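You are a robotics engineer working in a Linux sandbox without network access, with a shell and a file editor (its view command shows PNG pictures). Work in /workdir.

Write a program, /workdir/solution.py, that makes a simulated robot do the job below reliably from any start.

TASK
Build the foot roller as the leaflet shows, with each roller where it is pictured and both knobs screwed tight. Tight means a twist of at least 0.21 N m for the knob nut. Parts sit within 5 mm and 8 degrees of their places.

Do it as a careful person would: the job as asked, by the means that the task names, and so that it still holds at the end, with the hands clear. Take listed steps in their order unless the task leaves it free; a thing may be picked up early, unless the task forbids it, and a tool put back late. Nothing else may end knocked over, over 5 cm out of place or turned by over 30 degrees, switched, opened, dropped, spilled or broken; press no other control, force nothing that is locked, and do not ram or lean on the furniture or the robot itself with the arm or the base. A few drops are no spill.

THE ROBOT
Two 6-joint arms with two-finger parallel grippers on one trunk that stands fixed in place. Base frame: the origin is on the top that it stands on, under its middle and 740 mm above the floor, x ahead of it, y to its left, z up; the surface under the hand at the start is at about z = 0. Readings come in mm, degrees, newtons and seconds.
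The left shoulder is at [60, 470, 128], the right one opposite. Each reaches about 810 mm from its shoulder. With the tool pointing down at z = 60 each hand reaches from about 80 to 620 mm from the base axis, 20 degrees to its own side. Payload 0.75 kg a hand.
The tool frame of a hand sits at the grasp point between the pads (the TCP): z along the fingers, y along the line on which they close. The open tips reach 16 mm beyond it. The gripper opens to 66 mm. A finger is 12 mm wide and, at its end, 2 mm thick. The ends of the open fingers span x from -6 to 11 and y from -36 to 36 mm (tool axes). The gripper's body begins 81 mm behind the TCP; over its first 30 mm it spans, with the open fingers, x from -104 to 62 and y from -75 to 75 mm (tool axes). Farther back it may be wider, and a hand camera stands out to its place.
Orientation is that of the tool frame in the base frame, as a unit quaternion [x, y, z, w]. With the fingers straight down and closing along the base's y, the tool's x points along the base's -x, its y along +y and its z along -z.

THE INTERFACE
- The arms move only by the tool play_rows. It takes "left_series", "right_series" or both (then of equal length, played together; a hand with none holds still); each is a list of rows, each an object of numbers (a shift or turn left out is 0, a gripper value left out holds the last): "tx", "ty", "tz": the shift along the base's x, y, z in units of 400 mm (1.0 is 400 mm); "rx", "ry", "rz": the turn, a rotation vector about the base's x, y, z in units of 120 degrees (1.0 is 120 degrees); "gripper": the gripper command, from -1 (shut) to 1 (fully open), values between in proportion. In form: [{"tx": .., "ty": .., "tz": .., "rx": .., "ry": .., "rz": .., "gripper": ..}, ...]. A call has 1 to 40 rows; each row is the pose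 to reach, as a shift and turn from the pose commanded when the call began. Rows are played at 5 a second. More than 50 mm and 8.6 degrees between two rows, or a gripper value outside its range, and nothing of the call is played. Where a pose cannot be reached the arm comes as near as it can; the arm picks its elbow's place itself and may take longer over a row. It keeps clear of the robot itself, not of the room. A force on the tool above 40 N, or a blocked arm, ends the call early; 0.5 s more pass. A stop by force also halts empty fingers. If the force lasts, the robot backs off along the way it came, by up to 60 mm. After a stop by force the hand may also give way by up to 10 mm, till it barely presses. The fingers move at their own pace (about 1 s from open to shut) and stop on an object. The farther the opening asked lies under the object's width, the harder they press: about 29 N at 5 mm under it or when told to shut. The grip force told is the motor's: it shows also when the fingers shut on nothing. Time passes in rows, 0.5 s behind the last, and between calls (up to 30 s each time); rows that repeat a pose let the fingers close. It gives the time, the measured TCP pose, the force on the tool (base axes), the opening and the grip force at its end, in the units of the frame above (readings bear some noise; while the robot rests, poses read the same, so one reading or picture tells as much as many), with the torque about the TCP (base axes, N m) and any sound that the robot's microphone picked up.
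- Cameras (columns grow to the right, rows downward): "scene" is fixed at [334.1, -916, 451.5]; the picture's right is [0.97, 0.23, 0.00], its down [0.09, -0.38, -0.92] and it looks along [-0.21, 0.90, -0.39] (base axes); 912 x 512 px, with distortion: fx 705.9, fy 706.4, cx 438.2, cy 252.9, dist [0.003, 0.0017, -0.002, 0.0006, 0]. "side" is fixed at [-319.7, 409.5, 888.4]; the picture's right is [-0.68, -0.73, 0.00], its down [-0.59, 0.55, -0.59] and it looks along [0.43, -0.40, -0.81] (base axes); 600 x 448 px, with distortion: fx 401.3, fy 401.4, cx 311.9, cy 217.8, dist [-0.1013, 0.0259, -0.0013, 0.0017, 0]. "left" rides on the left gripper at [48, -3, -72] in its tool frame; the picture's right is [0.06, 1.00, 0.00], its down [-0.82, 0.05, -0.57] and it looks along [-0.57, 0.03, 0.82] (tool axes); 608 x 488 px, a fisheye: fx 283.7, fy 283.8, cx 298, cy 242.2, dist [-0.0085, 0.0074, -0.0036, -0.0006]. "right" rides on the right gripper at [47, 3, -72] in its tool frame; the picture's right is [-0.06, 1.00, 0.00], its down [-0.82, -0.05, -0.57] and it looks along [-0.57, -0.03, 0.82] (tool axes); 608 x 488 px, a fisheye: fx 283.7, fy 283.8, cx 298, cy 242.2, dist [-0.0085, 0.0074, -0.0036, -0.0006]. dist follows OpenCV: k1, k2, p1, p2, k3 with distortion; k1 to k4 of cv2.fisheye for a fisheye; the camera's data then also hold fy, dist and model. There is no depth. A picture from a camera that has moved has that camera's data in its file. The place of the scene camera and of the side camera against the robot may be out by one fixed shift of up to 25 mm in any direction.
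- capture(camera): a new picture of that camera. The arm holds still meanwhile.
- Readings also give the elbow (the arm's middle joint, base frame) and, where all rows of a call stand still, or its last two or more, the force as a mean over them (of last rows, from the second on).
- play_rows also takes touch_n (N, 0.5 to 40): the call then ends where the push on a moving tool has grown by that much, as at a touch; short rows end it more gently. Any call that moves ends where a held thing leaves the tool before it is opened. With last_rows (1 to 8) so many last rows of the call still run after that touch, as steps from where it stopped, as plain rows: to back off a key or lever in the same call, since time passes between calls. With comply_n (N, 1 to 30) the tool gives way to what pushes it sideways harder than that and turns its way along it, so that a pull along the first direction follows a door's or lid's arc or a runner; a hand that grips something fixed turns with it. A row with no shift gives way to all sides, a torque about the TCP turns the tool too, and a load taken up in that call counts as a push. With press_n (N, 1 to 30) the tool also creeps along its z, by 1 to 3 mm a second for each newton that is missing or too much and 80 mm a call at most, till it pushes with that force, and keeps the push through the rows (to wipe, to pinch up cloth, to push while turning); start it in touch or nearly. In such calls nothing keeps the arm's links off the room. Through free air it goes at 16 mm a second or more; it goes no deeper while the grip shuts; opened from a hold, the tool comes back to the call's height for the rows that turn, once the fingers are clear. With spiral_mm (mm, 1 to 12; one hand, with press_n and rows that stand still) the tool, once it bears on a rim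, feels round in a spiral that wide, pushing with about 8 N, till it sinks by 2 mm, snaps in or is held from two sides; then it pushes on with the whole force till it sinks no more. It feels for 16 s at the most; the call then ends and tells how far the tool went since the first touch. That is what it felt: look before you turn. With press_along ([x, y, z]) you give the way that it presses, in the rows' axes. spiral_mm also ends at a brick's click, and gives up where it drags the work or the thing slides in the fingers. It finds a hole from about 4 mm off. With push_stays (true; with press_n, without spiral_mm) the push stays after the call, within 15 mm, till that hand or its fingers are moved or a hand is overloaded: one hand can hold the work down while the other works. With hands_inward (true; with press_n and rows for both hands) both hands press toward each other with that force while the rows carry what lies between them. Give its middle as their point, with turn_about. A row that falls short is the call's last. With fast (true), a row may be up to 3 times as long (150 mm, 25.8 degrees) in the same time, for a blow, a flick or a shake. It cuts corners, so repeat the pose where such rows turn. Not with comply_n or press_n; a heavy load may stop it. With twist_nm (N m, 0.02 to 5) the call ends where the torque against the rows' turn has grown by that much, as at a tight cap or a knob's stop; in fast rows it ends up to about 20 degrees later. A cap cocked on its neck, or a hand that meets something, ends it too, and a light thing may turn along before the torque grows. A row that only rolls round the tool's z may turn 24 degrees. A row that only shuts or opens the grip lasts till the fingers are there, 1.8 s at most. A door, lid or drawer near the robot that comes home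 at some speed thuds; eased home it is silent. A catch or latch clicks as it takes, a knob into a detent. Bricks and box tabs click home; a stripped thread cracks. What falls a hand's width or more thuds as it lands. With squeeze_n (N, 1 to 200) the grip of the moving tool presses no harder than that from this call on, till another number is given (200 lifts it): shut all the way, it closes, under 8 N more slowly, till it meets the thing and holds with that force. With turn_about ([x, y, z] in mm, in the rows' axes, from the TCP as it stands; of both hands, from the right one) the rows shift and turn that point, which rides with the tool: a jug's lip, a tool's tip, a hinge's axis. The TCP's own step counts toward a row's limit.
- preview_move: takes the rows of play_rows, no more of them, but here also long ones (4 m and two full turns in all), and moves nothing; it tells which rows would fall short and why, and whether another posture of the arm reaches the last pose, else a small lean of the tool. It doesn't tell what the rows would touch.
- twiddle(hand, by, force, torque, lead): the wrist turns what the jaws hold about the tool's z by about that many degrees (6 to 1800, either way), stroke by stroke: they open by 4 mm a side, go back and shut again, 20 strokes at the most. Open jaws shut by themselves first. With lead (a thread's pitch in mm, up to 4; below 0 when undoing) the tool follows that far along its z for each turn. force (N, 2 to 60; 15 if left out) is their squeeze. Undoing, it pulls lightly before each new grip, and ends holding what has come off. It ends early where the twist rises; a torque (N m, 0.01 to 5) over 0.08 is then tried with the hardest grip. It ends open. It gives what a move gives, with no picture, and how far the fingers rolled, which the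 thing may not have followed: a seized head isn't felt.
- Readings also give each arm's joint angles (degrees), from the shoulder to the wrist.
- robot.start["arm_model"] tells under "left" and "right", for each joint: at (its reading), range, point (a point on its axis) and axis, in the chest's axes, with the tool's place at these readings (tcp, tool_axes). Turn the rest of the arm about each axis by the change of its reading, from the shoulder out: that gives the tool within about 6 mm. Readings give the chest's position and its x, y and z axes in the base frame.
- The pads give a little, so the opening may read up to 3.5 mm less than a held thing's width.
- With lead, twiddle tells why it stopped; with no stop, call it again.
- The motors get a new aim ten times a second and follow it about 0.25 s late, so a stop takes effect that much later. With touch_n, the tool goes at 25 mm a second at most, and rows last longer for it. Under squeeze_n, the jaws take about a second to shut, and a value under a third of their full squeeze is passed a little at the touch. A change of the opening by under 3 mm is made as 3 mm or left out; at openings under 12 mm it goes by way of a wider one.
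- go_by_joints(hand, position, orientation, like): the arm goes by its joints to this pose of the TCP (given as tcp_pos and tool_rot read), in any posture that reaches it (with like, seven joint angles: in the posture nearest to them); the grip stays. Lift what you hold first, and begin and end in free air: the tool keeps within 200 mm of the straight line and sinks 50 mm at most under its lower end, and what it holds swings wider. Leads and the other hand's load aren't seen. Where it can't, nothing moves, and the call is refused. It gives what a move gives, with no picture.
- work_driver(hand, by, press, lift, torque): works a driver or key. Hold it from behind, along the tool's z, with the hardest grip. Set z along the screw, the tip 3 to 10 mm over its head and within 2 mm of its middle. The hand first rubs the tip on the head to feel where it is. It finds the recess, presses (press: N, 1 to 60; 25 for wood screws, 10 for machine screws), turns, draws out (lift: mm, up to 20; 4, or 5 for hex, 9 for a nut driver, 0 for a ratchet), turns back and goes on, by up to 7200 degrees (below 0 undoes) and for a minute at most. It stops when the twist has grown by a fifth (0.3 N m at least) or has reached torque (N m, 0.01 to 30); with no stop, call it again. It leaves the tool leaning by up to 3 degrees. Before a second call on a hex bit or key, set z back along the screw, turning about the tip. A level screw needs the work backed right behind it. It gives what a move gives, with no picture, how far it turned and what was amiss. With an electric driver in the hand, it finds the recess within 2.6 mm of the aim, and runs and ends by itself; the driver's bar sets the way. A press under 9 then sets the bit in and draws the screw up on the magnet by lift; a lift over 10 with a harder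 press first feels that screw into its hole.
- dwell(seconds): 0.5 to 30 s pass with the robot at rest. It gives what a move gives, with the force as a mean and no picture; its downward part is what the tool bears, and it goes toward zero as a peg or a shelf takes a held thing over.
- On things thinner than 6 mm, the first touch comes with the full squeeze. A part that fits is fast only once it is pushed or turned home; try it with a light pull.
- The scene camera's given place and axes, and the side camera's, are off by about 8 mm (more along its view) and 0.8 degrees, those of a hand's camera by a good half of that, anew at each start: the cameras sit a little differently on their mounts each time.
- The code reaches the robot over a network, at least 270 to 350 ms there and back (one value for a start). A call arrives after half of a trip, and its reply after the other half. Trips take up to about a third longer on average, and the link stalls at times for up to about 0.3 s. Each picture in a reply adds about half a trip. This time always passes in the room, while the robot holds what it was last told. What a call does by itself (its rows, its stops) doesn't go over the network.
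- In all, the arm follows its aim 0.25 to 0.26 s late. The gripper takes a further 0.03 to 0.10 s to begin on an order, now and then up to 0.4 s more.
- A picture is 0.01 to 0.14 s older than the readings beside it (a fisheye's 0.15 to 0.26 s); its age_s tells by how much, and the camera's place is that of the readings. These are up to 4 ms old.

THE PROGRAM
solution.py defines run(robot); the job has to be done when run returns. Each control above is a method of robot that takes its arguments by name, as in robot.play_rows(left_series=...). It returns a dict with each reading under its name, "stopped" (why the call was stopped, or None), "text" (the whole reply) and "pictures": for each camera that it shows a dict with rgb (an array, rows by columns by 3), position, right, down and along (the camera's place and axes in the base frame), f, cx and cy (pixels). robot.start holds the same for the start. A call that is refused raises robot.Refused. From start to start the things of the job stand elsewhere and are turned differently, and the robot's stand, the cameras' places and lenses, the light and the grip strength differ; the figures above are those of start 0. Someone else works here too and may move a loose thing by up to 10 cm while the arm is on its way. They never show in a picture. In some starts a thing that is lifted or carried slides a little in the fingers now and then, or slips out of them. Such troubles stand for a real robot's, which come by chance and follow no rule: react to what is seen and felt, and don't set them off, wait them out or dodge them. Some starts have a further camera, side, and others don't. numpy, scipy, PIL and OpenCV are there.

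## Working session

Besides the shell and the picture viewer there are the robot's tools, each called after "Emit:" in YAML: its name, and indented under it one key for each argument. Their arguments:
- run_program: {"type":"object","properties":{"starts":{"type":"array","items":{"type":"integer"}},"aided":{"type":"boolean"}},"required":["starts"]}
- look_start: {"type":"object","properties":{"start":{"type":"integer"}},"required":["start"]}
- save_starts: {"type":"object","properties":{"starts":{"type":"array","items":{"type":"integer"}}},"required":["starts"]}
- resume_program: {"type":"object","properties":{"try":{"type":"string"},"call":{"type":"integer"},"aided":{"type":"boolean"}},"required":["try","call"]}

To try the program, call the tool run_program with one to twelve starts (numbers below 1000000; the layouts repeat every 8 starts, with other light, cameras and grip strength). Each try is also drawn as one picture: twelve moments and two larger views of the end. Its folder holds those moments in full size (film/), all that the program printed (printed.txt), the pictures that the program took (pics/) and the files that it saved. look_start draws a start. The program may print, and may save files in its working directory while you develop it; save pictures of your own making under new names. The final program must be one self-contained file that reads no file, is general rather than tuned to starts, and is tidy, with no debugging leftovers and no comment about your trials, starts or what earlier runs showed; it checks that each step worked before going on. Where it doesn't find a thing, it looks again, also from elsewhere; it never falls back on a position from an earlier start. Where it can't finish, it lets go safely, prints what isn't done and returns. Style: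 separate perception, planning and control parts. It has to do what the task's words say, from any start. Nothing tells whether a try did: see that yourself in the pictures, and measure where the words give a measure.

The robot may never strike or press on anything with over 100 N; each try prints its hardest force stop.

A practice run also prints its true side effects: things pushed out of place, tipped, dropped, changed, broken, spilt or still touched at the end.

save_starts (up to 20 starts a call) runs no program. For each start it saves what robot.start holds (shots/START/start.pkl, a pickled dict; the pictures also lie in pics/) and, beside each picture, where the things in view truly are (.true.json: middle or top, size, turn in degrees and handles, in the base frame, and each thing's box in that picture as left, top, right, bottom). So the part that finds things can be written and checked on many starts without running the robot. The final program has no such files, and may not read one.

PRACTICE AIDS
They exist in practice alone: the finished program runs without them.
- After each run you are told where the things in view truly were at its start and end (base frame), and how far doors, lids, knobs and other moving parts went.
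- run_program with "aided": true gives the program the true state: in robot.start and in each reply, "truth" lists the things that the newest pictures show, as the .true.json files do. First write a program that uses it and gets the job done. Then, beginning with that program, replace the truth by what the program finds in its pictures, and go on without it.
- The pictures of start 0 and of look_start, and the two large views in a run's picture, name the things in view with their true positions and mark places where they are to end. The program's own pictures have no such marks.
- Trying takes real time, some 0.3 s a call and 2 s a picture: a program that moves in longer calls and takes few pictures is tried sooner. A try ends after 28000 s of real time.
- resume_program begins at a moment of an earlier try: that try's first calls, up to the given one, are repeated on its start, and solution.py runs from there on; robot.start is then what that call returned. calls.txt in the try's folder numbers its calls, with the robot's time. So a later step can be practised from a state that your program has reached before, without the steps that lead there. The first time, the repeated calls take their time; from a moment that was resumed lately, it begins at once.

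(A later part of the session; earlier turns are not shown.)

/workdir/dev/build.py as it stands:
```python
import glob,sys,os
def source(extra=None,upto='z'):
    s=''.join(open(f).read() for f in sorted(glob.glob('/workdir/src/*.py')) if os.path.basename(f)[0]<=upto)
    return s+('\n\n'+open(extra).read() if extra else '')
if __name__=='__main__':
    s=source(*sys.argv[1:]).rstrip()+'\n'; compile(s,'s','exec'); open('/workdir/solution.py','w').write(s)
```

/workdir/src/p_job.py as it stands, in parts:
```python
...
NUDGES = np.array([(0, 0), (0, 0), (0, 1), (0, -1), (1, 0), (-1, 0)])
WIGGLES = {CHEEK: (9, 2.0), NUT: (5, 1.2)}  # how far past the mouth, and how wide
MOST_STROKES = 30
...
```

```bash
cd /workdir/runs/031_start166; grep -v "roll q6" out.txt | cut -c1-160 | head -90
```

```text
#626 1304s FILL right knob nut
#628 1306s    track_held knob nut ok 0.78/63 [ 184.8  -44.5  181.2 -107.0   14.2] d [-0.1  2.6  0.4] 
#628 1306s    track frame ok 0.69/115 [187.5  71.9   1.1 -91.1   0.0] d [-0.2  0.3  0.0] 
#628 1306s  PUT_DOWN
#630 1310s    track_held knob nut ok 0.56/63 [  97.5 -123.4   44.5 -120.0    0.7] d [-0.2  0.1 -0.0] 
#632 1316s    settle True 1 [-1.4  0.2 -0.9] [0.3 0.3 0.6] F [-1.4 -0.9  1.5]
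#633 1318s    move miss [ 1.7  1.0  0.8 -0.3 -0.0 -0.1] F [-0.1  1.8  5.3] foot [ 101.7 -124.1    0.3] 
#636 1324s TROUBLE the right knob nut has shifted in the fingers
#638 1330s  SEARCH [ 100.5 -121.0   45.6]
#650 1363s  close_on knob nut right [ 101.7 -124.1   21.0  -90.1  172.0] cost 0.0
#653 1368s    track knob nut ok 0.79/37 [ 100.8 -123.1    0.0   60.6    0.0] d [-1.0  1.0  0.0] 
#655 1372s    track knob nut ok 0.67/76 [ 100.6 -123.5    0.3   60.7    0.0] d [-0.2 -0.3  0.3] 
#656 1374s    settle True 1 [-0.4 -0.5  1.3] [ 0.1 -0.1  0.2] F [ 1.1  3.3 -1.0]
#658 1378s    grip 30.4 23.4
#661 1384s    track_held knob nut ok 0.80/41 [  98.9 -126.2  185.6   60.8    0.2] d [-0.6 -0.4  1.2] 
#663 1388s    track_held knob nut ok 0.79/41 [187.1  -6.5 182.6  44.0   0.1] d [-0.2 -0.2  0.2] 
#663 1388s    track frame ok 0.70/182 [186.7  71.5   1.1 -91.0   0.0] d [-0.9 -0.4  0.0] 
#663 1388s  line_up 135.0 [0.0 0.0]
#666 1393s    settle True 1 [-0.0 -0.1 -0.5] [-0.1  0.2  0.2] F [0.1 0.7 0.9]
#667 1393s    track_held knob nut ok 0.74/41 [178.7 -25.1 171.7  43.8   0.2] d [-0.1 -0.1  0.2] 
#668 1396s    move miss [ 0.1  1.4  2.0  0.4 -0.2 -0.3] F [1.0 0.6 0.9] foot [179.1 -23.5 168.1] 
#669 1404s    wiggle miss [-0.3  0.4  4.0  0.3 -0.3 -0.0] F [1.6 2.9 1.2] foot [178.7 -24.5 163.1]
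#670 1406s    move miss [-0.4  1.0  4.9  0.7 -0.1 -0.1] F [-0.7 -1.5  8.6] foot [178.6 -23.8 162.5] 
#672 1410s  PUT_DOWN
#674 1414s    track_held knob nut ok 0.71/41 [ 124.4 -148.8   43.9   60.0    0.6] d [-0.0  0.4 -1.7] 
#676 1421s    move miss [0.3 1.6 1.7 0.2 0.2 0.4] F [ 0.9 -6.0 19.7] foot [ 125.3 -148.3    1.2] 
#679 1427s TROUBLE the right knob nut misses its stud and may have swung in the fingers
#681 1433s  SEARCH [ 125.4 -148.7   46.5]
#693 1470s  close_on knob nut right [ 125.3 -148.3   21.0 -149.9  172.0] cost 0.3
#697 1482s    track knob nut ok 0.81/37 [ 125.7 -149.4   -0.0    1.8    0.0] d [ 0.3 -1.1 -0.0] 
#699 1486s    track knob nut ok 0.67/76 [ 125.7 -149.5    0.2    3.4    0.0] d [ 0.0 -0.1  0.2] 
#700 1488s    settle True 1 [ 0.0 -0.1  0.1] [-0.1  0.1 -0.1] F [ 0.0  3.2 -0.5]
#702 1492s    settle True 1 [-0.7 -0.3 -0.3] [0.2 0.0 0.1] F [-0.9  1.8  1.3]
#703 1493s    grip 30.4 24.2
#706 1499s    track_held knob nut ok 0.84/40 [ 125.0 -152.0  185.8    2.9    0.3] d [-0.5  0.3  1.2] 
#708 1503s    track_held knob nut ok 0.78/40 [195.6 -11.3 183.9  14.0   0.3] d [-0.3 -0.1  0.3] 
#708 1503s    track frame ok 0.58/236 [186.7  72.0   1.1 -90.9   0.0] d [-0.0  0.5  0.0] 
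#708 1503s  line_up 105.0 [0.0 1.2]
#711 1508s    track_held knob nut ok 0.88/41 [178.6 -23.3 171.0  14.0   0.3] d [-0.1 -0.0  0.1] 
#712 1510s    move miss [-0.7  1.1  2.4  0.2  0.0  0.2] F [0.4 1.3 1.0] foot [178.2 -22.2 168.5] 
#713 1518s    wiggle miss [-0.2 -0.8  1.6  0.0 -0.0  0.2] F [ 0.0  1.0 -0.2] foot [178.7 -24.2 160.7]
#714 1520s    move miss [ 0.3 -0.4  0.9 -0.1  0.0 -0.3] F [-1.3 -2.3  6.6] foot [179.2 -23.8 158.5] 
#715 1520s    track_held knob nut ok 0.81/41 [179.0 -23.7 158.5  13.8   0.1] d [-0.1 -0.1  0.0] 
#719 1526s    track_seated knob nut ok 0.85/80 [ 179.4  -23.5  158.2 -105.9    0.0] d [0.4 1.1 0.1] 
#719 1526s    track frame ok 0.65/257 [187.5  73.2   1.1 -90.9   0.0] d [0.9 1.2 0.0] 
#719 1526s  close_on top cheek left [188.8 153.1 148.1  89.1 145.0] cost 0.2
#723 1540s    track frame ok 0.82/159 [187.7  73.2   1.1 -90.8   0.0] d [0.1 0.0 0.0] 
#725 1543s    track frame ok 0.74/204 [187.7  73.0   1.1 -90.9   0.0] d [ 0.1 -0.2  0.0] 
#727 1549s    settle True 1 [-0.2  0.1  0.8] [-0.0 -0.5  0.1] F [-1.5 -0.4  0.2]
#728 1551s    grip 47.4 23.9
#728 1551s  close_on knob nut right [180.6 -22.5 179.2 -75.8 180.0] cost 0.5
#731 1558s    track frame ok 0.69/177 [187.3  73.2   1.1 -91.1   0.0] d [-0.4  0.2  0.0] 
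#731 1558s    track_seated knob nut ok 0.83/55 [179.2 -23.6 157.5  74.4   0.0] d [-0.6 -1.4 -0.7] 
#733 1561s    track frame ok 0.68/145 [187.2  73.0   1.1 -91.0   0.0] d [-0.2 -0.2  0.0] 
#733 1561s    track_seated knob nut ok 0.80/76 [179.3 -23.6 157.7  74.4   0.0] d [0.0 0.2 0.2] 
#734 1564s    settle True 1 [ 0.8 -0.6  0.5] [ 0.2  0.4 -0.2] F [1.8 5.4 1.2]
#736 1567s    settle True 1 [-0.1  0.5  0.3] [-0.2 -0.1 -0.1] F [-0.9 -3.4 -1.2]
#737 1569s    grip 30.4 24.3
#738 1570s    move miss [0.0 0.1 0.7 0.1 0.1 0.2] F [-0.3 -1.9 15.0] foot  
#742 1579s    settle True 1 [-0.6  1.3  1.3] [ 0.2 -0.2  0.1] F [-1.4 -4.0 -1.4]
#764 1624s    move miss [ 0.1  0.0  0.9 -0.1 -0.2  0.0] F [ 0.6 -1.0  5.6] foot  
#769 1632s    settle False 2 [-0.8 -1.6 -3.1] [-1.0 -0.1 -0.4] F [0.5 4.3 0.6]
#774 1642s    settle True 1 [-0.4  0.5 -1.3] [-0.3  0.1 -0.1] F [-0.7 -2.7 -1.0]
#779 1652s    settle True 1 [-0.1 -0.7 -0.4] [-0.3 -0.4 -0.1] F [-0.5 -4.2 -2.4]
#793 1680s    move miss [-0.1 -0.3  0.8  0.1 -0.1  0.0] F [-0.6 -1.0 13.7] foot  
#797 1688s    settle True 1 [0.0 0.0 1.5] [ 0.2 -0.7 -0.3] F [-1.0 -3.6 -1.9]
#818 1731s    settle True 1 [-0.9 -0.8  1.2] [ 0.4 -0.7  0.3] F [1.0 1.8 0.6]
#820 1734s    move miss [-0.0  0.0  0.8  0.1 -0.1  0.2] F [0.8 3.4 0.6] foot  
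#821 1736s     play_rows stopped in row 3 (right hand): the torque grew by the amount asked; the commanded pose is now the measured one
#829 1748s  TIGHT 0.44
#833 1753s    track_seated knob nut ok 0.84/81 [177.0 -23.8 152.8  95.0   0.0] d [-2.3 -0.1 -4.9] 
#840 1774s END 16 cpu 14
```

```bash
cd /workdir/dev; sed -i 's/NUT: (5, 1.2)}/NUT: (7.5, 1.2)}/' ../src/p_job.py; grep -n "WIGGLES" ../src/p_job.py; python3 build.py wrap.py; python3 -c "import ast;ast.parse(open('/workdir/solution.py').read())"
```

```text
215:WIGGLES = {CHEEK: (9, 2.0), NUT: (7.5, 1.2)}  # how far past the mouth, and how wide
377:        if place.kind in WIGGLES:
378:            way, width = WIGGLES[place.kind]
```

Emit:
run_program:
  starts: [168,169,170,171,172,173,174,175,176,177,178,179]

```text
start 168: the program ran to its end; ended at 1517 s after 738 calls; force stops 0; side effects: none; picture: runs/032_start168/film.png
truly, at the start (base frame, mm): roller frame middle [173.0, -23.0, 82.0], turned -96.0 degrees; axle middle [246.0, 236.0, 73.0], turned -93.0 degrees; axle middle [243.0, 190.0, 73.0], turned -93.0 degrees; axle middle [241.0, 144.0, 73.0], turned -93.0 degrees; ribbed roller middle [10.0, 141.0, 14.0], turned -88.0 degrees; knobbed roller middle [-3.0, -111.0, 14.0], turned -110.0 degrees; knobbed roller middle [82.0, -229.0, 14.0], turned -119.0 degrees; ribbed roller middle [102.0, 240.0, 14.0], turned -54.0 degrees; ribbed roller middle [170.0, 184.0, 14.0], turned -79.0 degrees; knobbed roller middle [92.0, -164.0, 14.0], turned -81.0 degrees; knobbed roller middle [166.0, -262.0, 14.0], turned -77.0 degrees; ribbed roller middle [164.0, 285.0, 14.0], turned -89.0 degrees; long roller middle [43.0, 339.0, 27.0], turned -101.0 degrees; long roller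 middle [114.0, -348.0, 27.0], turned -71.0 degrees; top cheek middle [232.0, -293.0, 10.0], turned -92.0 degrees; knob nut middle [85.0, 124.0, 13.0], turned -99.0 degrees
truly, at the end (base frame, mm): roller frame middle [169.0, -19.0, 82.0], turned -97.0 degrees; axle middle [184.0, 31.0, 73.0], turned -108.0 degrees; axle middle [177.0, -21.0, 73.0], turned -97.0 degrees; axle middle [171.0, -72.0, 73.0], turned -95.0 degrees; ribbed roller middle [171.0, -72.0, 115.0], turned -66.0 degrees; knobbed roller middle [183.0, 32.0, 61.0], turned -145.0 degrees; knobbed roller middle [184.0, 31.0, 115.0], turned -127.0 degrees; ribbed roller middle [183.0, 31.0, 88.0], turned -74.0 degrees; ribbed roller middle [171.0, -73.0, 61.0], turned -81.0 degrees; knobbed roller middle [171.0, -73.0, 88.0], turned -89.0 degrees; knobbed roller middle [171.0, -73.0, 34.0], turned -21.0 degrees; ribbed roller middle [183.0, 32.0, 34.0], turned -110.0 degrees; long roller middle [178.0, -20.0, 101.0], turned 41.0 degrees; long roller middle [177.0, -21.0, 47.0], turned 133.0 degrees; top cheek middle [169.0, -20.0, 141.0], turned -97.0 degrees; knob nut middle [174.0, 78.0, 164.0], turned -93.0 degrees
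The foot roller is built and both knobs are tight.

start 169: the program ran to its end; ended at 1634 s after 786 calls; force stops 0; side effects: none; picture: runs/032_start169/film.png
truly, at the start (base frame, mm): roller frame middle [189.0, 16.0, 82.0], turned -87.0 degrees; axle middle [237.0, 339.0, 73.0], turned -98.0 degrees; axle middle [231.0, 294.0, 73.0], turned -98.0 degrees; axle middle [225.0, 248.0, 73.0], turned -98.0 degrees; ribbed roller middle [78.0, 128.0, 14.0], turned -73.0 degrees; knobbed roller middle [-2.0, -149.0, 14.0], turned -118.0 degrees; knobbed roller middle [35.0, -233.0, 14.0], turned -58.0 degrees; ribbed roller middle [-8.0, 230.0, 14.0], turned -88.0 degrees; ribbed roller middle [262.0, 82.0, 14.0], turned -77.0 degrees; knobbed roller middle [94.0, -118.0, 14.0], turned -103.0 degrees; knobbed roller middle [145.0, -241.0, 14.0], turned -78.0 degrees; ribbed roller middle [75.0, 195.0, 14.0], turned -129.0 degrees; long roller middle [140.0, 319.0, 27.0], turned -57.0 degrees; long roller middle [169.0, -348.0, 27.0], turned -63.0 degrees; top cheek middle [273.0, -295.0, 10.0], turned -109.0 degrees; knob nut middle [113.0, -35.0, 13.0], turned -118.0 degrees
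truly, at the end (base frame, mm): roller frame middle [189.0, 17.0, 82.0], turned -87.0 degrees; axle middle [198.0, 17.0, 73.0], turned -132.0 degrees; axle middle [195.0, 69.0, 73.0], turned -118.0 degrees; axle middle [201.0, -35.0, 73.0], turned -84.0 degrees; ribbed roller middle [201.0, -35.0, 61.0], turned -53.0 degrees; knobbed roller middle [201.0, -35.0, 88.0], turned -130.0 degrees; knobbed roller middle [195.0, 69.0, 115.0], turned -71.0 degrees; ribbed roller middle [195.0, 69.0, 88.0], turned -70.0 degrees; ribbed roller middle [201.0, -35.0, 115.0], turned -29.0 degrees; knobbed roller middle [201.0, -35.0, 34.0], turned -99.0 degrees; knobbed roller middle [195.0, 69.0, 61.0], turned -74.0 degrees; ribbed roller middle [196.0, 69.0, 34.0], turned -138.0 degrees; long roller middle [199.0, 17.0, 47.0], turned -72.0 degrees; long roller middle [198.0, 17.0, 101.0], turned -30.0 degrees; top cheek middle [190.0, 17.0, 141.0], turned -87.0 degrees; knob nut middle [189.0, -80.0, 163.0], turned -166.0 degrees
The foot roller is built and both knobs are tight.

start 170: the program ran to its end; ended at 1675 s after 798 calls; force stops 0; side effects: none; picture: runs/032_start170/film.png
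truly, at the start (base frame, mm): roller frame middle [165.0, -18.0, 82.0], turned 97.0 degrees; axle middle [71.0, -320.0, 73.0], turned 92.0 degrees; axle middle [70.0, -274.0, 73.0], turned 92.0 degrees; axle middle [69.0, -228.0, 73.0], turned 92.0 degrees; ribbed roller middle [256.0, -167.0, 14.0], turned 70.0 degrees; knobbed roller middle [289.0, 87.0, 14.0], turned 93.0 degrees; knobbed roller middle [223.0, 136.0, 14.0], turned 97.0 degrees; ribbed roller middle [270.0, -236.0, 14.0], turned 69.0 degrees; ribbed roller middle [3.0, -165.0, 14.0], turned 82.0 degrees; knobbed roller middle [145.0, 189.0, 14.0], turned 95.0 degrees; knobbed roller middle [171.0, 262.0, 14.0], turned 99.0 degrees; ribbed roller middle [181.0, -266.0, 14.0], turned 110.0 degrees; long roller middle [150.0, -343.0, 27.0], turned 81.0 degrees; long roller middle [176.0, 360.0, 27.0], turned 108.0 degrees; top cheek middle [52.0, 199.0, 10.0], turned 102.0 degrees; knob nut middle [243.0, -98.0, 13.0], turned 113.0 degrees
truly, at the end (base frame, mm): roller frame middle [169.0, -19.0, 82.0], turned 97.0 degrees; axle middle [154.0, 32.0, 73.0], turned 95.0 degrees; axle middle [160.0, -20.0, 73.0], turned 83.0 degrees; axle middle [166.0, -72.0, 73.0], turned -6.0 degrees; ribbed roller middle [155.0, 32.0, 61.0], turned 90.0 degrees; knobbed roller middle [167.0, -72.0, 61.0], turned 80.0 degrees; knobbed roller middle [166.0, -72.0, 115.0], turned 71.0 degrees; ribbed roller middle [167.0, -71.0, 88.0], turned 121.0 degrees; ribbed roller middle [167.0, -72.0, 34.0], turned 79.0 degrees; knobbed roller middle [154.0, 32.0, 34.0], turned 89.0 degrees; knobbed roller middle [154.0, 32.0, 88.0], turned 75.0 degrees; ribbed roller middle [154.0, 32.0, 115.0], turned 133.0 degrees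; long roller middle [160.0, -20.0, 47.0], turned 145.0 degrees; long roller middle [161.0, -20.0, 101.0], turned 83.0 degrees; top cheek middle [169.0, -18.0, 141.0], turned 97.0 degrees; knob nut middle [163.0, 78.0, 163.0], turned 28.0 degrees
right knob nut: the knob nut is not where it was
The foot roller is built and both knobs are tight.

start 171: the program ran to its end; ended at 1518 s after 733 calls; force stops 0; side effects: none; picture: runs/032_start171/film.png
truly, at the start (base frame, mm): roller frame middle [158.0, 7.0, 82.0], turned -111.0 degrees; axle middle [365.0, 258.0, 73.0], turned -120.0 degrees; axle middle [342.0, 218.0, 73.0], turned -120.0 degrees; axle middle [319.0, 178.0, 73.0], turned -120.0 degrees; ribbed roller middle [58.0, 176.0, 14.0], turned -101.0 degrees; knobbed roller middle [26.0, -177.0, 14.0], turned -77.0 degrees; knobbed roller middle [104.0, -277.0, 14.0], turned -89.0 degrees; ribbed roller middle [84.0, 286.0, 14.0], turned -92.0 degrees; ribbed roller middle [232.0, 171.0, 14.0], turned -84.0 degrees; knobbed roller middle [93.0, -185.0, 14.0], turned -115.0 degrees; knobbed roller middle [166.0, -213.0, 14.0], turned -90.0 degrees; ribbed roller middle [146.0, 269.0, 14.0], turned -122.0 degrees; long roller middle [221.0, 367.0, 27.0], turned -57.0 degrees; long roller middle [71.0, -347.0, 27.0], turned -86.0 degrees; top cheek middle [263.0, -290.0, 10.0], turned -97.0 degrees; knob nut middle [52.0, 96.0, 13.0], turned -72.0 degrees
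truly, at the end (base frame, mm): roller frame middle [159.0, 7.0, 82.0], turned -112.0 degrees; axle middle [148.0, -45.0, 73.0], turned -143.0 degrees; axle middle [167.0, 3.0, 73.0], turned -145.0 degrees; axle middle [187.0, 52.0, 73.0], turned -157.0 degrees; ribbed roller middle [187.0, 52.0, 88.0], turned -121.0 degrees; knobbed roller middle [147.0, -45.0, 34.0], turned -83.0 degrees; knobbed roller middle [187.0, 52.0, 115.0], turned -7.0 degrees; ribbed roller middle [187.0, 51.0, 34.0], turned -157.0 degrees; ribbed roller middle [148.0, -45.0, 115.0], turned -107.0 degrees; knobbed roller middle [148.0, -45.0, 88.0], turned -120.0 degrees; knobbed roller middle [186.0, 52.0, 61.0], turned -99.0 degrees; ribbed roller middle [148.0, -45.0, 61.0], turned -173.0 degrees; long roller middle [167.0, 2.0, 47.0], turned -126.0 degrees; long roller middle [167.0, 3.0, 101.0], turned 164.0 degrees; top cheek middle [159.0, 7.0, 141.0], turned -112.0 degrees; knob nut middle [190.0, 99.0, 164.0], turned -35.0 degrees
The foot roller is built and both knobs are tight.

start 172: the program ran to its end; ended at 1610 s after 794 calls; force stops 0; side effects: none; picture: runs/032_start172/film.png
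truly, at the start (base frame, mm): roller frame middle [188.0, 21.0, 82.0], turned -86.0 degrees; axle middle [363.0, 259.0, 73.0], turned -126.0 degrees; axle middle [337.0, 222.0, 73.0], turned -126.0 degrees; axle middle [310.0, 184.0, 73.0], turned -126.0 degrees; ribbed roller middle [26.0, 184.0, 14.0], turned -68.0 degrees; knobbed roller middle [87.0, -109.0, 14.0], turned -105.0 degrees; knobbed roller middle [63.0, -186.0, 14.0], turned -123.0 degrees; ribbed roller middle [30.0, 258.0, 14.0], turned -78.0 degrees; ribbed roller middle [295.0, 55.0, 14.0], turned -59.0 degrees; knobbed roller middle [151.0, -177.0, 14.0], turned -102.0 degrees; knobbed roller middle [157.0, -253.0, 14.0], turned -69.0 degrees; ribbed roller middle [214.0, 207.0, 14.0], turned -103.0 degrees; long roller middle [157.0, 360.0, 27.0], turned -119.0 degrees; long roller middle [149.0, -368.0, 27.0], turned -104.0 degrees; top cheek middle [231.0, -260.0, 10.0], turned -94.0 degrees; knob nut middle [73.0, 116.0, 13.0], turned -59.0 degrees
truly, at the end (base frame, mm): roller frame middle [190.0, 22.0, 82.0], turned -87.0 degrees; axle middle [201.0, -30.0, 73.0], turned -132.0 degrees; axle middle [199.0, 22.0, 73.0], turned -131.0 degrees; axle middle [196.0, 74.0, 73.0], turned -134.0 degrees; ribbed roller middle [201.0, -31.0, 61.0], turned -77.0 degrees; knobbed roller middle [196.0, 74.0, 61.0], turned -85.0 degrees; knobbed roller middle [196.0, 74.0, 115.0], turned -134.0 degrees; ribbed roller middle [201.0, -30.0, 115.0], turned -75.0 degrees; ribbed roller middle [196.0, 74.0, 88.0], turned -87.0 degrees; knobbed roller middle [202.0, -30.0, 34.0], turned -86.0 degrees; knobbed roller middle [201.0, -31.0, 88.0], turned -36.0 degrees; ribbed roller middle [196.0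, 74.0, 34.0], turned -144.0 degrees; long roller middle [198.0, 22.0, 47.0], turned 3.0 degrees; long roller middle [198.0, 22.0, 101.0], turned 154.0 degrees; top cheek middle [191.0, 22.0, 141.0], turned -87.0 degrees; knob nut middle [179.0, 118.0, 164.0], turned -97.0 degrees
The foot roller is built and both knobs are tight.

start 173: the program ran to its end; ended at 1596 s after 775 calls; force stops 0; side effects: none; picture: runs/032_start173/film.png
truly, at the start (base frame, mm): roller frame middle [170.0, -9.0, 82.0], turned 100.0 degrees; axle middle [-20.0, -223.0, 73.0], turned 78.0 degrees; axle middle [-11.0, -178.0, 73.0], turned 78.0 degrees; axle middle [-1.0, -133.0, 73.0], turned 78.0 degrees; ribbed roller middle [252.0, -128.0, 14.0], turned 68.0 degrees; knobbed roller middle [235.0, 187.0, 14.0], turned 77.0 degrees; knobbed roller middle [331.0, 193.0, 14.0], turned 122.0 degrees; ribbed roller middle [204.0, -226.0, 14.0], turned 104.0 degrees; ribbed roller middle [69.0, -107.0, 14.0], turned 71.0 degrees; knobbed roller middle [152.0, 159.0, 14.0], turned 90.0 degrees; knobbed roller middle [139.0, 232.0, 14.0], turned 114.0 degrees; ribbed roller middle [81.0, -271.0, 14.0], turned 94.0 degrees; long roller middle [261.0, -329.0, 27.0], turned 60.0 degrees; long roller middle [236.0, 313.0, 27.0], turned 62.0 degrees; top cheek middle [-2.0, 230.0, 10.0], turned 75.0 degrees; knob nut middle [282.0, -62.0, 13.0], turned 129.0 degrees
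truly, at the end (base frame, mm): roller frame middle [170.0, -10.0, 82.0], turned 99.0 degrees; axle middle [154.0, 41.0, 73.0], turned 49.0 degrees; axle middle [161.0, -11.0, 73.0], turned 53.0 degrees; axle middle [169.0, -62.0, 73.0], turned -40.0 degrees; ribbed roller middle [154.0, 41.0, 115.0], turned 48.0 degrees; knobbed roller middle [169.0, -63.0, 61.0], turned 70.0 degrees; knobbed roller middle [170.0, -63.0, 115.0], turned 86.0 degrees; ribbed roller middle [154.0, 40.0, 61.0], turned 127.0 degrees; ribbed roller middle [169.0, -63.0, 88.0], turned 109.0 degrees; knobbed roller middle [154.0, 41.0, 34.0], turned 68.0 degrees; knobbed roller middle [154.0, 41.0, 88.0], turned 106.0 degrees; ribbed roller middle [170.0, -63.0, 34.0], turned 81.0 degrees; long roller middle [161.0, -11.0, 47.0], turned 145.0 degrees; long roller middle [161.0, -10.0, 101.0], turned 26.0 degrees; top cheek middle [170.0, -10.0, 141.0], turned 99.0 degrees; knob nut middle [191.0, -105.0, 164.0], turned 161.0 degrees
The foot roller is built and both knobs are tight.

start 174: the program ran to its end; ended at 1544 s after 721 calls; force stops 0; side effects: none; picture: runs/032_start174/film.png
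truly, at the start (base frame, mm): roller frame middle [183.0, 72.0, 82.0], turned -91.0 degrees; axle middle [267.0, 389.0, 73.0], turned -91.0 degrees; axle middle [266.0, 343.0, 73.0], turned -91.0 degrees; axle middle [266.0, 297.0, 73.0], turned -91.0 degrees; ribbed roller middle [-22.0, 168.0, 14.0], turned -113.0 degrees; knobbed roller middle [100.0, 23.0, 14.0], turned -58.0 degrees; knobbed roller middle [91.0, -107.0, 14.0], turned -122.0 degrees; ribbed roller middle [76.0, 345.0, 14.0], turned -110.0 degrees; ribbed roller middle [163.0, 231.0, 14.0], turned -107.0 degrees; knobbed roller middle [175.0, -93.0, 14.0], turned -83.0 degrees; knobbed roller middle [166.0, -174.0, 14.0], turned -103.0 degrees; ribbed roller middle [185.0, 296.0, 14.0], turned -68.0 degrees; long roller middle [234.0, 458.0, 27.0], turned -113.0 degrees; long roller middle [58.0, -243.0, 27.0], turned -70.0 degrees; top cheek middle [262.0, -185.0, 10.0], turned -86.0 degrees; knob nut middle [58.0, 155.0, 13.0], turned -108.0 degrees
truly, at the end (base frame, mm): roller frame middle [183.0, 72.0, 82.0], turned -92.0 degrees; axle middle [192.0, 71.0, 73.0], turned -137.0 degrees; axle middle [194.0, 123.0, 73.0], turned -124.0 degrees; axle middle [190.0, 19.0, 73.0], turned -92.0 degrees; ribbed roller middle [193.0, 123.0, 88.0], turned -100.0 degrees; knobbed roller middle [190.0, 19.0, 34.0], turned 31.0 degrees; knobbed roller middle [193.0, 124.0, 61.0], turned -108.0 degrees; ribbed roller middle [190.0, 19.0, 115.0], turned 10.0 degrees; ribbed roller middle [193.0, 124.0, 34.0], turned 175.0 degrees; knobbed roller middle [190.0, 19.0, 88.0], turned -70.0 degrees; knobbed roller middle [193.0, 123.0, 115.0], turned -120.0 degrees; ribbed roller middle [190.0, 20.0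, 61.0], turned -78.0 degrees; long roller middle [191.0, 71.0, 47.0], turned 167.0 degrees; long roller middle [192.0, 71.0, 101.0], turned -71.0 degrees; top cheek middle [183.0, 72.0, 141.0], turned -91.0 degrees; knob nut middle [180.0, 169.0, 164.0], turned -87.0 degrees
The foot roller is built and both knobs are tight.

start 175: the program ran to its end; ended at 1599 s after 776 calls; force stops 0; side effects: none; picture: runs/032_start175/film.png
truly, at the start (base frame, mm): roller frame middle [194.0, 5.0, 82.0], turned -92.0 degrees; axle middle [286.0, 194.0, 73.0], turned -89.0 degrees; axle middle [287.0, 148.0, 73.0], turned -89.0 degrees; axle middle [288.0, 102.0, 73.0], turned -89.0 degrees; ribbed roller middle [34.0, 199.0, 14.0], turned -93.0 degrees; knobbed roller middle [50.0, -114.0, 14.0], turned -53.0 degrees; knobbed roller middle [51.0, -253.0, 14.0], turned -112.0 degrees; ribbed roller middle [64.0, 278.0, 14.0], turned -74.0 degrees; ribbed roller middle [112.0, 155.0, 14.0], turned -79.0 degrees; knobbed roller middle [289.0, -62.0, 14.0], turned -72.0 degrees; knobbed roller middle [158.0, -214.0, 14.0], turned -70.0 degrees; ribbed roller middle [177.0, 229.0, 14.0], turned -107.0 degrees; long roller middle [250.0, 354.0, 27.0], turned -93.0 degrees; long roller middle [70.0, -322.0, 27.0], turned -64.0 degrees; top cheek middle [248.0, -280.0, 10.0], turned -94.0 degrees; knob nut middle [27.0, 93.0, 13.0], turned -84.0 degrees
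truly, at the end (base frame, mm): roller frame middle [192.0, 4.0, 82.0], turned -94.0 degrees; axle middle [205.0, 55.0, 73.0], turned -107.0 degrees; axle middle [201.0, 3.0, 73.0], turned -96.0 degrees; axle middle [198.0, -49.0, 73.0], turned -93.0 degrees; ribbed roller middle [199.0, -48.0, 61.0], turned -80.0 degrees; knobbed roller middle [205.0, 55.0, 61.0], turned -43.0 degrees; knobbed roller middle [205.0, 55.0, 115.0], turned -161.0 degrees; ribbed roller middle [198.0, -48.0, 115.0], turned 177.0 degrees; ribbed roller middle [204.0, 55.0, 88.0], turned -95.0 degrees; knobbed roller middle [198.0, -49.0, 34.0], turned -75.0 degrees; knobbed roller middle [198.0, -48.0, 88.0], turned -60.0 degrees; ribbed roller middle [204.0, 55.0, 34.0], turned -141.0 degrees; long roller middle [201.0, 3.0, 47.0], turned -139.0 degrees; long roller middle [201.0, 3.0, 101.0], turned 114.0 degrees; top cheek middle [192.0, 4.0, 141.0], turned -94.0 degrees; knob nut middle [193.0, 101.0, 164.0], turned -103.0 degrees
The foot roller is built and both knobs are tight.

start 176: the program ran to its end; ended at 1553 s after 754 calls; force stops 0; side effects: none; picture: runs/032_start176/film.png
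truly, at the start (base frame, mm): roller frame middle [173.0, -23.0, 82.0], turned -96.0 degrees; axle middle [246.0, 236.0, 73.0], turned -93.0 degrees; axle middle [243.0, 190.0, 73.0], turned -93.0 degrees; axle middle [241.0, 144.0, 73.0], turned -93.0 degrees; ribbed roller middle [10.0, 141.0, 14.0], turned -88.0 degrees; knobbed roller middle [-3.0, -111.0, 14.0], turned -110.0 degrees; knobbed roller middle [82.0, -229.0, 14.0], turned -119.0 degrees; ribbed roller middle [102.0, 240.0, 14.0], turned -54.0 degrees; ribbed roller middle [170.0, 184.0, 14.0], turned -79.0 degrees; knobbed roller middle [92.0, -164.0, 14.0], turned -81.0 degrees; knobbed roller middle [166.0, -262.0, 14.0], turned -77.0 degrees; ribbed roller middle [164.0, 285.0, 14.0], turned -89.0 degrees; long roller middle [43.0, 339.0, 27.0], turned -101.0 degrees; long roller middle [114.0, -348.0, 27.0], turned -71.0 degrees; top cheek middle [232.0, -293.0, 10.0], turned -92.0 degrees; knob nut middle [85.0, 124.0, 13.0], turned -99.0 degrees
truly, at the end (base frame, mm): roller frame middle [172.0, -19.0, 82.0], turned -97.0 degrees; axle middle [187.0, 31.0, 73.0], turned -111.0 degrees; axle middle [180.0, -20.0, 73.0], turned -97.0 degrees; axle middle [174.0, -72.0, 73.0], turned -96.0 degrees; ribbed roller middle [174.0, -72.0, 115.0], turned -63.0 degrees; knobbed roller middle [187.0, 31.0, 115.0], turned -129.0 degrees; knobbed roller middle [174.0, -72.0, 88.0], turned -127.0 degrees; ribbed roller middle [187.0, 31.0, 88.0], turned -77.0 degrees; ribbed roller middle [174.0, -72.0, 61.0], turned -81.0 degrees; knobbed roller middle [187.0, 31.0, 61.0], turned -106.0 degrees; knobbed roller middle [174.0, -72.0, 34.0], turned -22.0 degrees; ribbed roller middle [186.0,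 31.0, 34.0], turned -111.0 degrees; long roller middle [181.0, -20.0, 101.0], turned 57.0 degrees; long roller middle [181.0, -21.0, 47.0], turned -35.0 degrees; top cheek middle [172.0, -20.0, 141.0], turned -97.0 degrees; knob nut middle [177.0, 78.0, 164.0], turned -108.0 degrees
The foot roller is built and both knobs are tight.

start 177: the program ran to its end; ended at 1726 s after 789 calls; force stops 0; side effects: none; picture: runs/032_start177/film.png
truly, at the start (base frame, mm): roller frame middle [189.0, 16.0, 82.0], turned -87.0 degrees; axle middle [238.0, 339.0, 73.0], turned -98.0 degrees; axle middle [232.0, 294.0, 73.0], turned -98.0 degrees; axle middle [226.0, 248.0, 73.0], turned -98.0 degrees; ribbed roller middle [78.0, 128.0, 14.0], turned -73.0 degrees; knobbed roller middle [-2.0, -149.0, 14.0], turned -118.0 degrees; knobbed roller middle [35.0, -233.0, 14.0], turned -58.0 degrees; ribbed roller middle [-8.0, 230.0, 14.0], turned -88.0 degrees; ribbed roller middle [262.0, 82.0, 14.0], turned -77.0 degrees; knobbed roller middle [94.0, -118.0, 14.0], turned -103.0 degrees; knobbed roller middle [145.0, -241.0, 14.0], turned -78.0 degrees; ribbed roller middle [75.0, 195.0, 14.0], turned -129.0 degrees; long roller middle [140.0, 319.0, 27.0], turned -57.0 degrees; long roller middle [169.0, -348.0, 27.0], turned -63.0 degrees; top cheek middle [273.0, -295.0, 10.0], turned -109.0 degrees; knob nut middle [113.0, -35.0, 13.0], turned -118.0 degrees
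truly, at the end (base frame, mm): roller frame middle [188.0, 17.0, 82.0], turned -87.0 degrees; axle middle [198.0, 17.0, 73.0], turned -133.0 degrees; axle middle [195.0, 69.0, 73.0], turned -134.0 degrees; axle middle [200.0, -35.0, 73.0], turned -83.0 degrees; ribbed roller middle [195.0, 69.0, 88.0], turned -69.0 degrees; knobbed roller middle [195.0, 70.0, 115.0], turned -145.0 degrees; knobbed roller middle [200.0, -35.0, 88.0], turned -58.0 degrees; ribbed roller middle [195.0, 69.0, 34.0], turned -84.0 degrees; ribbed roller middle [199.0, -35.0, 115.0], turned -30.0 degrees; knobbed roller middle [200.0, -35.0, 34.0], turned -99.0 degrees; knobbed roller middle [195.0, 69.0, 61.0], turned -73.0 degrees; ribbed roller middle [199.0, -34.0, 61.0], turned -140.0 degrees; long roller middle [197.0, 16.0, 47.0], turned -70.0 degrees; long roller middle [198.0, 17.0, 101.0], turned -30.0 degrees; top cheek middle [189.0, 17.0, 141.0], turned -87.0 degrees; knob nut middle [187.0, -80.0, 163.0], turned -169.0 degrees
right knob nut: no knob nut can be fetched
The foot roller is built and both knobs are tight.

start 178: the program ran to its end; ended at 1634 s after 779 calls; force stops 0; side effects: none; picture: runs/032_start178/film.png
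truly, at the start (base frame, mm): roller frame middle [165.0, -18.0, 82.0], turned 97.0 degrees; axle middle [71.0, -320.0, 73.0], turned 92.0 degrees; axle middle [70.0, -274.0, 73.0], turned 92.0 degrees; axle middle [69.0, -228.0, 73.0], turned 92.0 degrees; ribbed roller middle [257.0, -167.0, 14.0], turned 70.0 degrees; knobbed roller middle [289.0, 87.0, 14.0], turned 93.0 degrees; knobbed roller middle [223.0, 136.0, 14.0], turned 97.0 degrees; ribbed roller middle [270.0, -236.0, 14.0], turned 69.0 degrees; ribbed roller middle [3.0, -165.0, 14.0], turned 82.0 degrees; knobbed roller middle [145.0, 189.0, 14.0], turned 95.0 degrees; knobbed roller middle [171.0, 262.0, 14.0], turned 99.0 degrees; ribbed roller middle [181.0, -266.0, 14.0], turned 110.0 degrees; long roller middle [150.0, -343.0, 27.0], turned 81.0 degrees; long roller middle [176.0, 360.0, 27.0], turned 108.0 degrees; top cheek middle [52.0, 199.0, 10.0], turned 102.0 degrees; knob nut middle [243.0, -98.0, 13.0], turned 113.0 degrees
truly, at the end (base frame, mm): roller frame middle [167.0, -17.0, 82.0], turned 96.0 degrees; axle middle [152.0, 33.0, 73.0], turned 94.0 degrees; axle middle [158.0, -18.0, 73.0], turned 93.0 degrees; axle middle [164.0, -70.0, 73.0], turned -8.0 degrees; ribbed roller middle [153.0, 34.0, 61.0], turned 89.0 degrees; knobbed roller middle [153.0, 34.0, 88.0], turned 67.0 degrees; knobbed roller middle [164.0, -71.0, 115.0], turned 70.0 degrees; ribbed roller middle [164.0, -70.0, 88.0], turned 121.0 degrees; ribbed roller middle [164.0, -70.0, 34.0], turned 79.0 degrees; knobbed roller middle [153.0, 33.0, 34.0], turned 88.0 degrees; knobbed roller middle [164.0, -70.0, 61.0], turned 86.0 degrees; ribbed roller middle [152.0, 34.0, 115.0], turned 132.0 degrees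; long roller middle [158.0, -19.0, 47.0], turned 144.0 degrees; long roller middle [158.0, -18.0, 101.0], turned 82.0 degrees; top cheek middle [167.0, -18.0, 141.0], turned 96.0 degrees; knob nut middle [162.0, 80.0, 163.0], turned 46.0 degrees
The foot roller is built and both knobs are tight.

start 179: the program ran to its end; ended at 1522 s after 731 calls; force stops 0; side effects: none; picture: runs/032_start179/film.png
truly, at the start (base frame, mm): roller frame middle [158.0, 7.0, 82.0], turned -111.0 degrees; axle middle [365.0, 258.0, 73.0], turned -120.0 degrees; axle middle [342.0, 218.0, 73.0], turned -120.0 degrees; axle middle [319.0, 178.0, 73.0], turned -120.0 degrees; ribbed roller middle [58.0, 176.0, 14.0], turned -101.0 degrees; knobbed roller middle [26.0, -177.0, 14.0], turned -77.0 degrees; knobbed roller middle [104.0, -277.0, 14.0], turned -89.0 degrees; ribbed roller middle [84.0, 286.0, 14.0], turned -92.0 degrees; ribbed roller middle [232.0, 171.0, 14.0], turned -84.0 degrees; knobbed roller middle [93.0, -185.0, 14.0], turned -115.0 degrees; knobbed roller middle [166.0, -213.0, 14.0], turned -90.0 degrees; ribbed roller middle [146.0, 269.0, 14.0], turned -122.0 degrees; long roller middle [221.0, 367.0, 27.0], turned -57.0 degrees; long roller middle [71.0, -347.0, 27.0], turned -86.0 degrees; top cheek middle [263.0, -290.0, 10.0], turned -97.0 degrees; knob nut middle [52.0, 96.0, 13.0], turned -72.0 degrees
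truly, at the end (base frame, mm): roller frame middle [158.0, 7.0, 82.0], turned -112.0 degrees; axle middle [147.0, -45.0, 73.0], turned -141.0 degrees; axle middle [166.0, 3.0, 73.0], turned -144.0 degrees; axle middle [185.0, 52.0, 73.0], turned -158.0 degrees; ribbed roller middle [185.0, 52.0, 88.0], turned -120.0 degrees; knobbed roller middle [147.0, -45.0, 34.0], turned -83.0 degrees; knobbed roller middle [185.0, 52.0, 115.0], turned -5.0 degrees; ribbed roller middle [147.0, -45.0, 115.0], turned 127.0 degrees; ribbed roller middle [147.0, -45.0, 61.0], turned -125.0 degrees; knobbed roller middle [186.0, 52.0, 61.0], turned -134.0 degrees; knobbed roller middle [147.0, -45.0, 88.0], turned -82.0 degrees; ribbed roller middle [185.0, 52.0, 34.0], turned 174.0 degrees; long roller middle [166.0, 3.0, 47.0], turned -128.0 degrees; long roller middle [165.0, 3.0, 101.0], turned 59.0 degrees; top cheek middle [158.0, 8.0, 141.0], turned -112.0 degrees; knob nut middle [189.0, 99.0, 164.0], turned 25.0 degrees
The foot roller is built and both knobs are tight.
```

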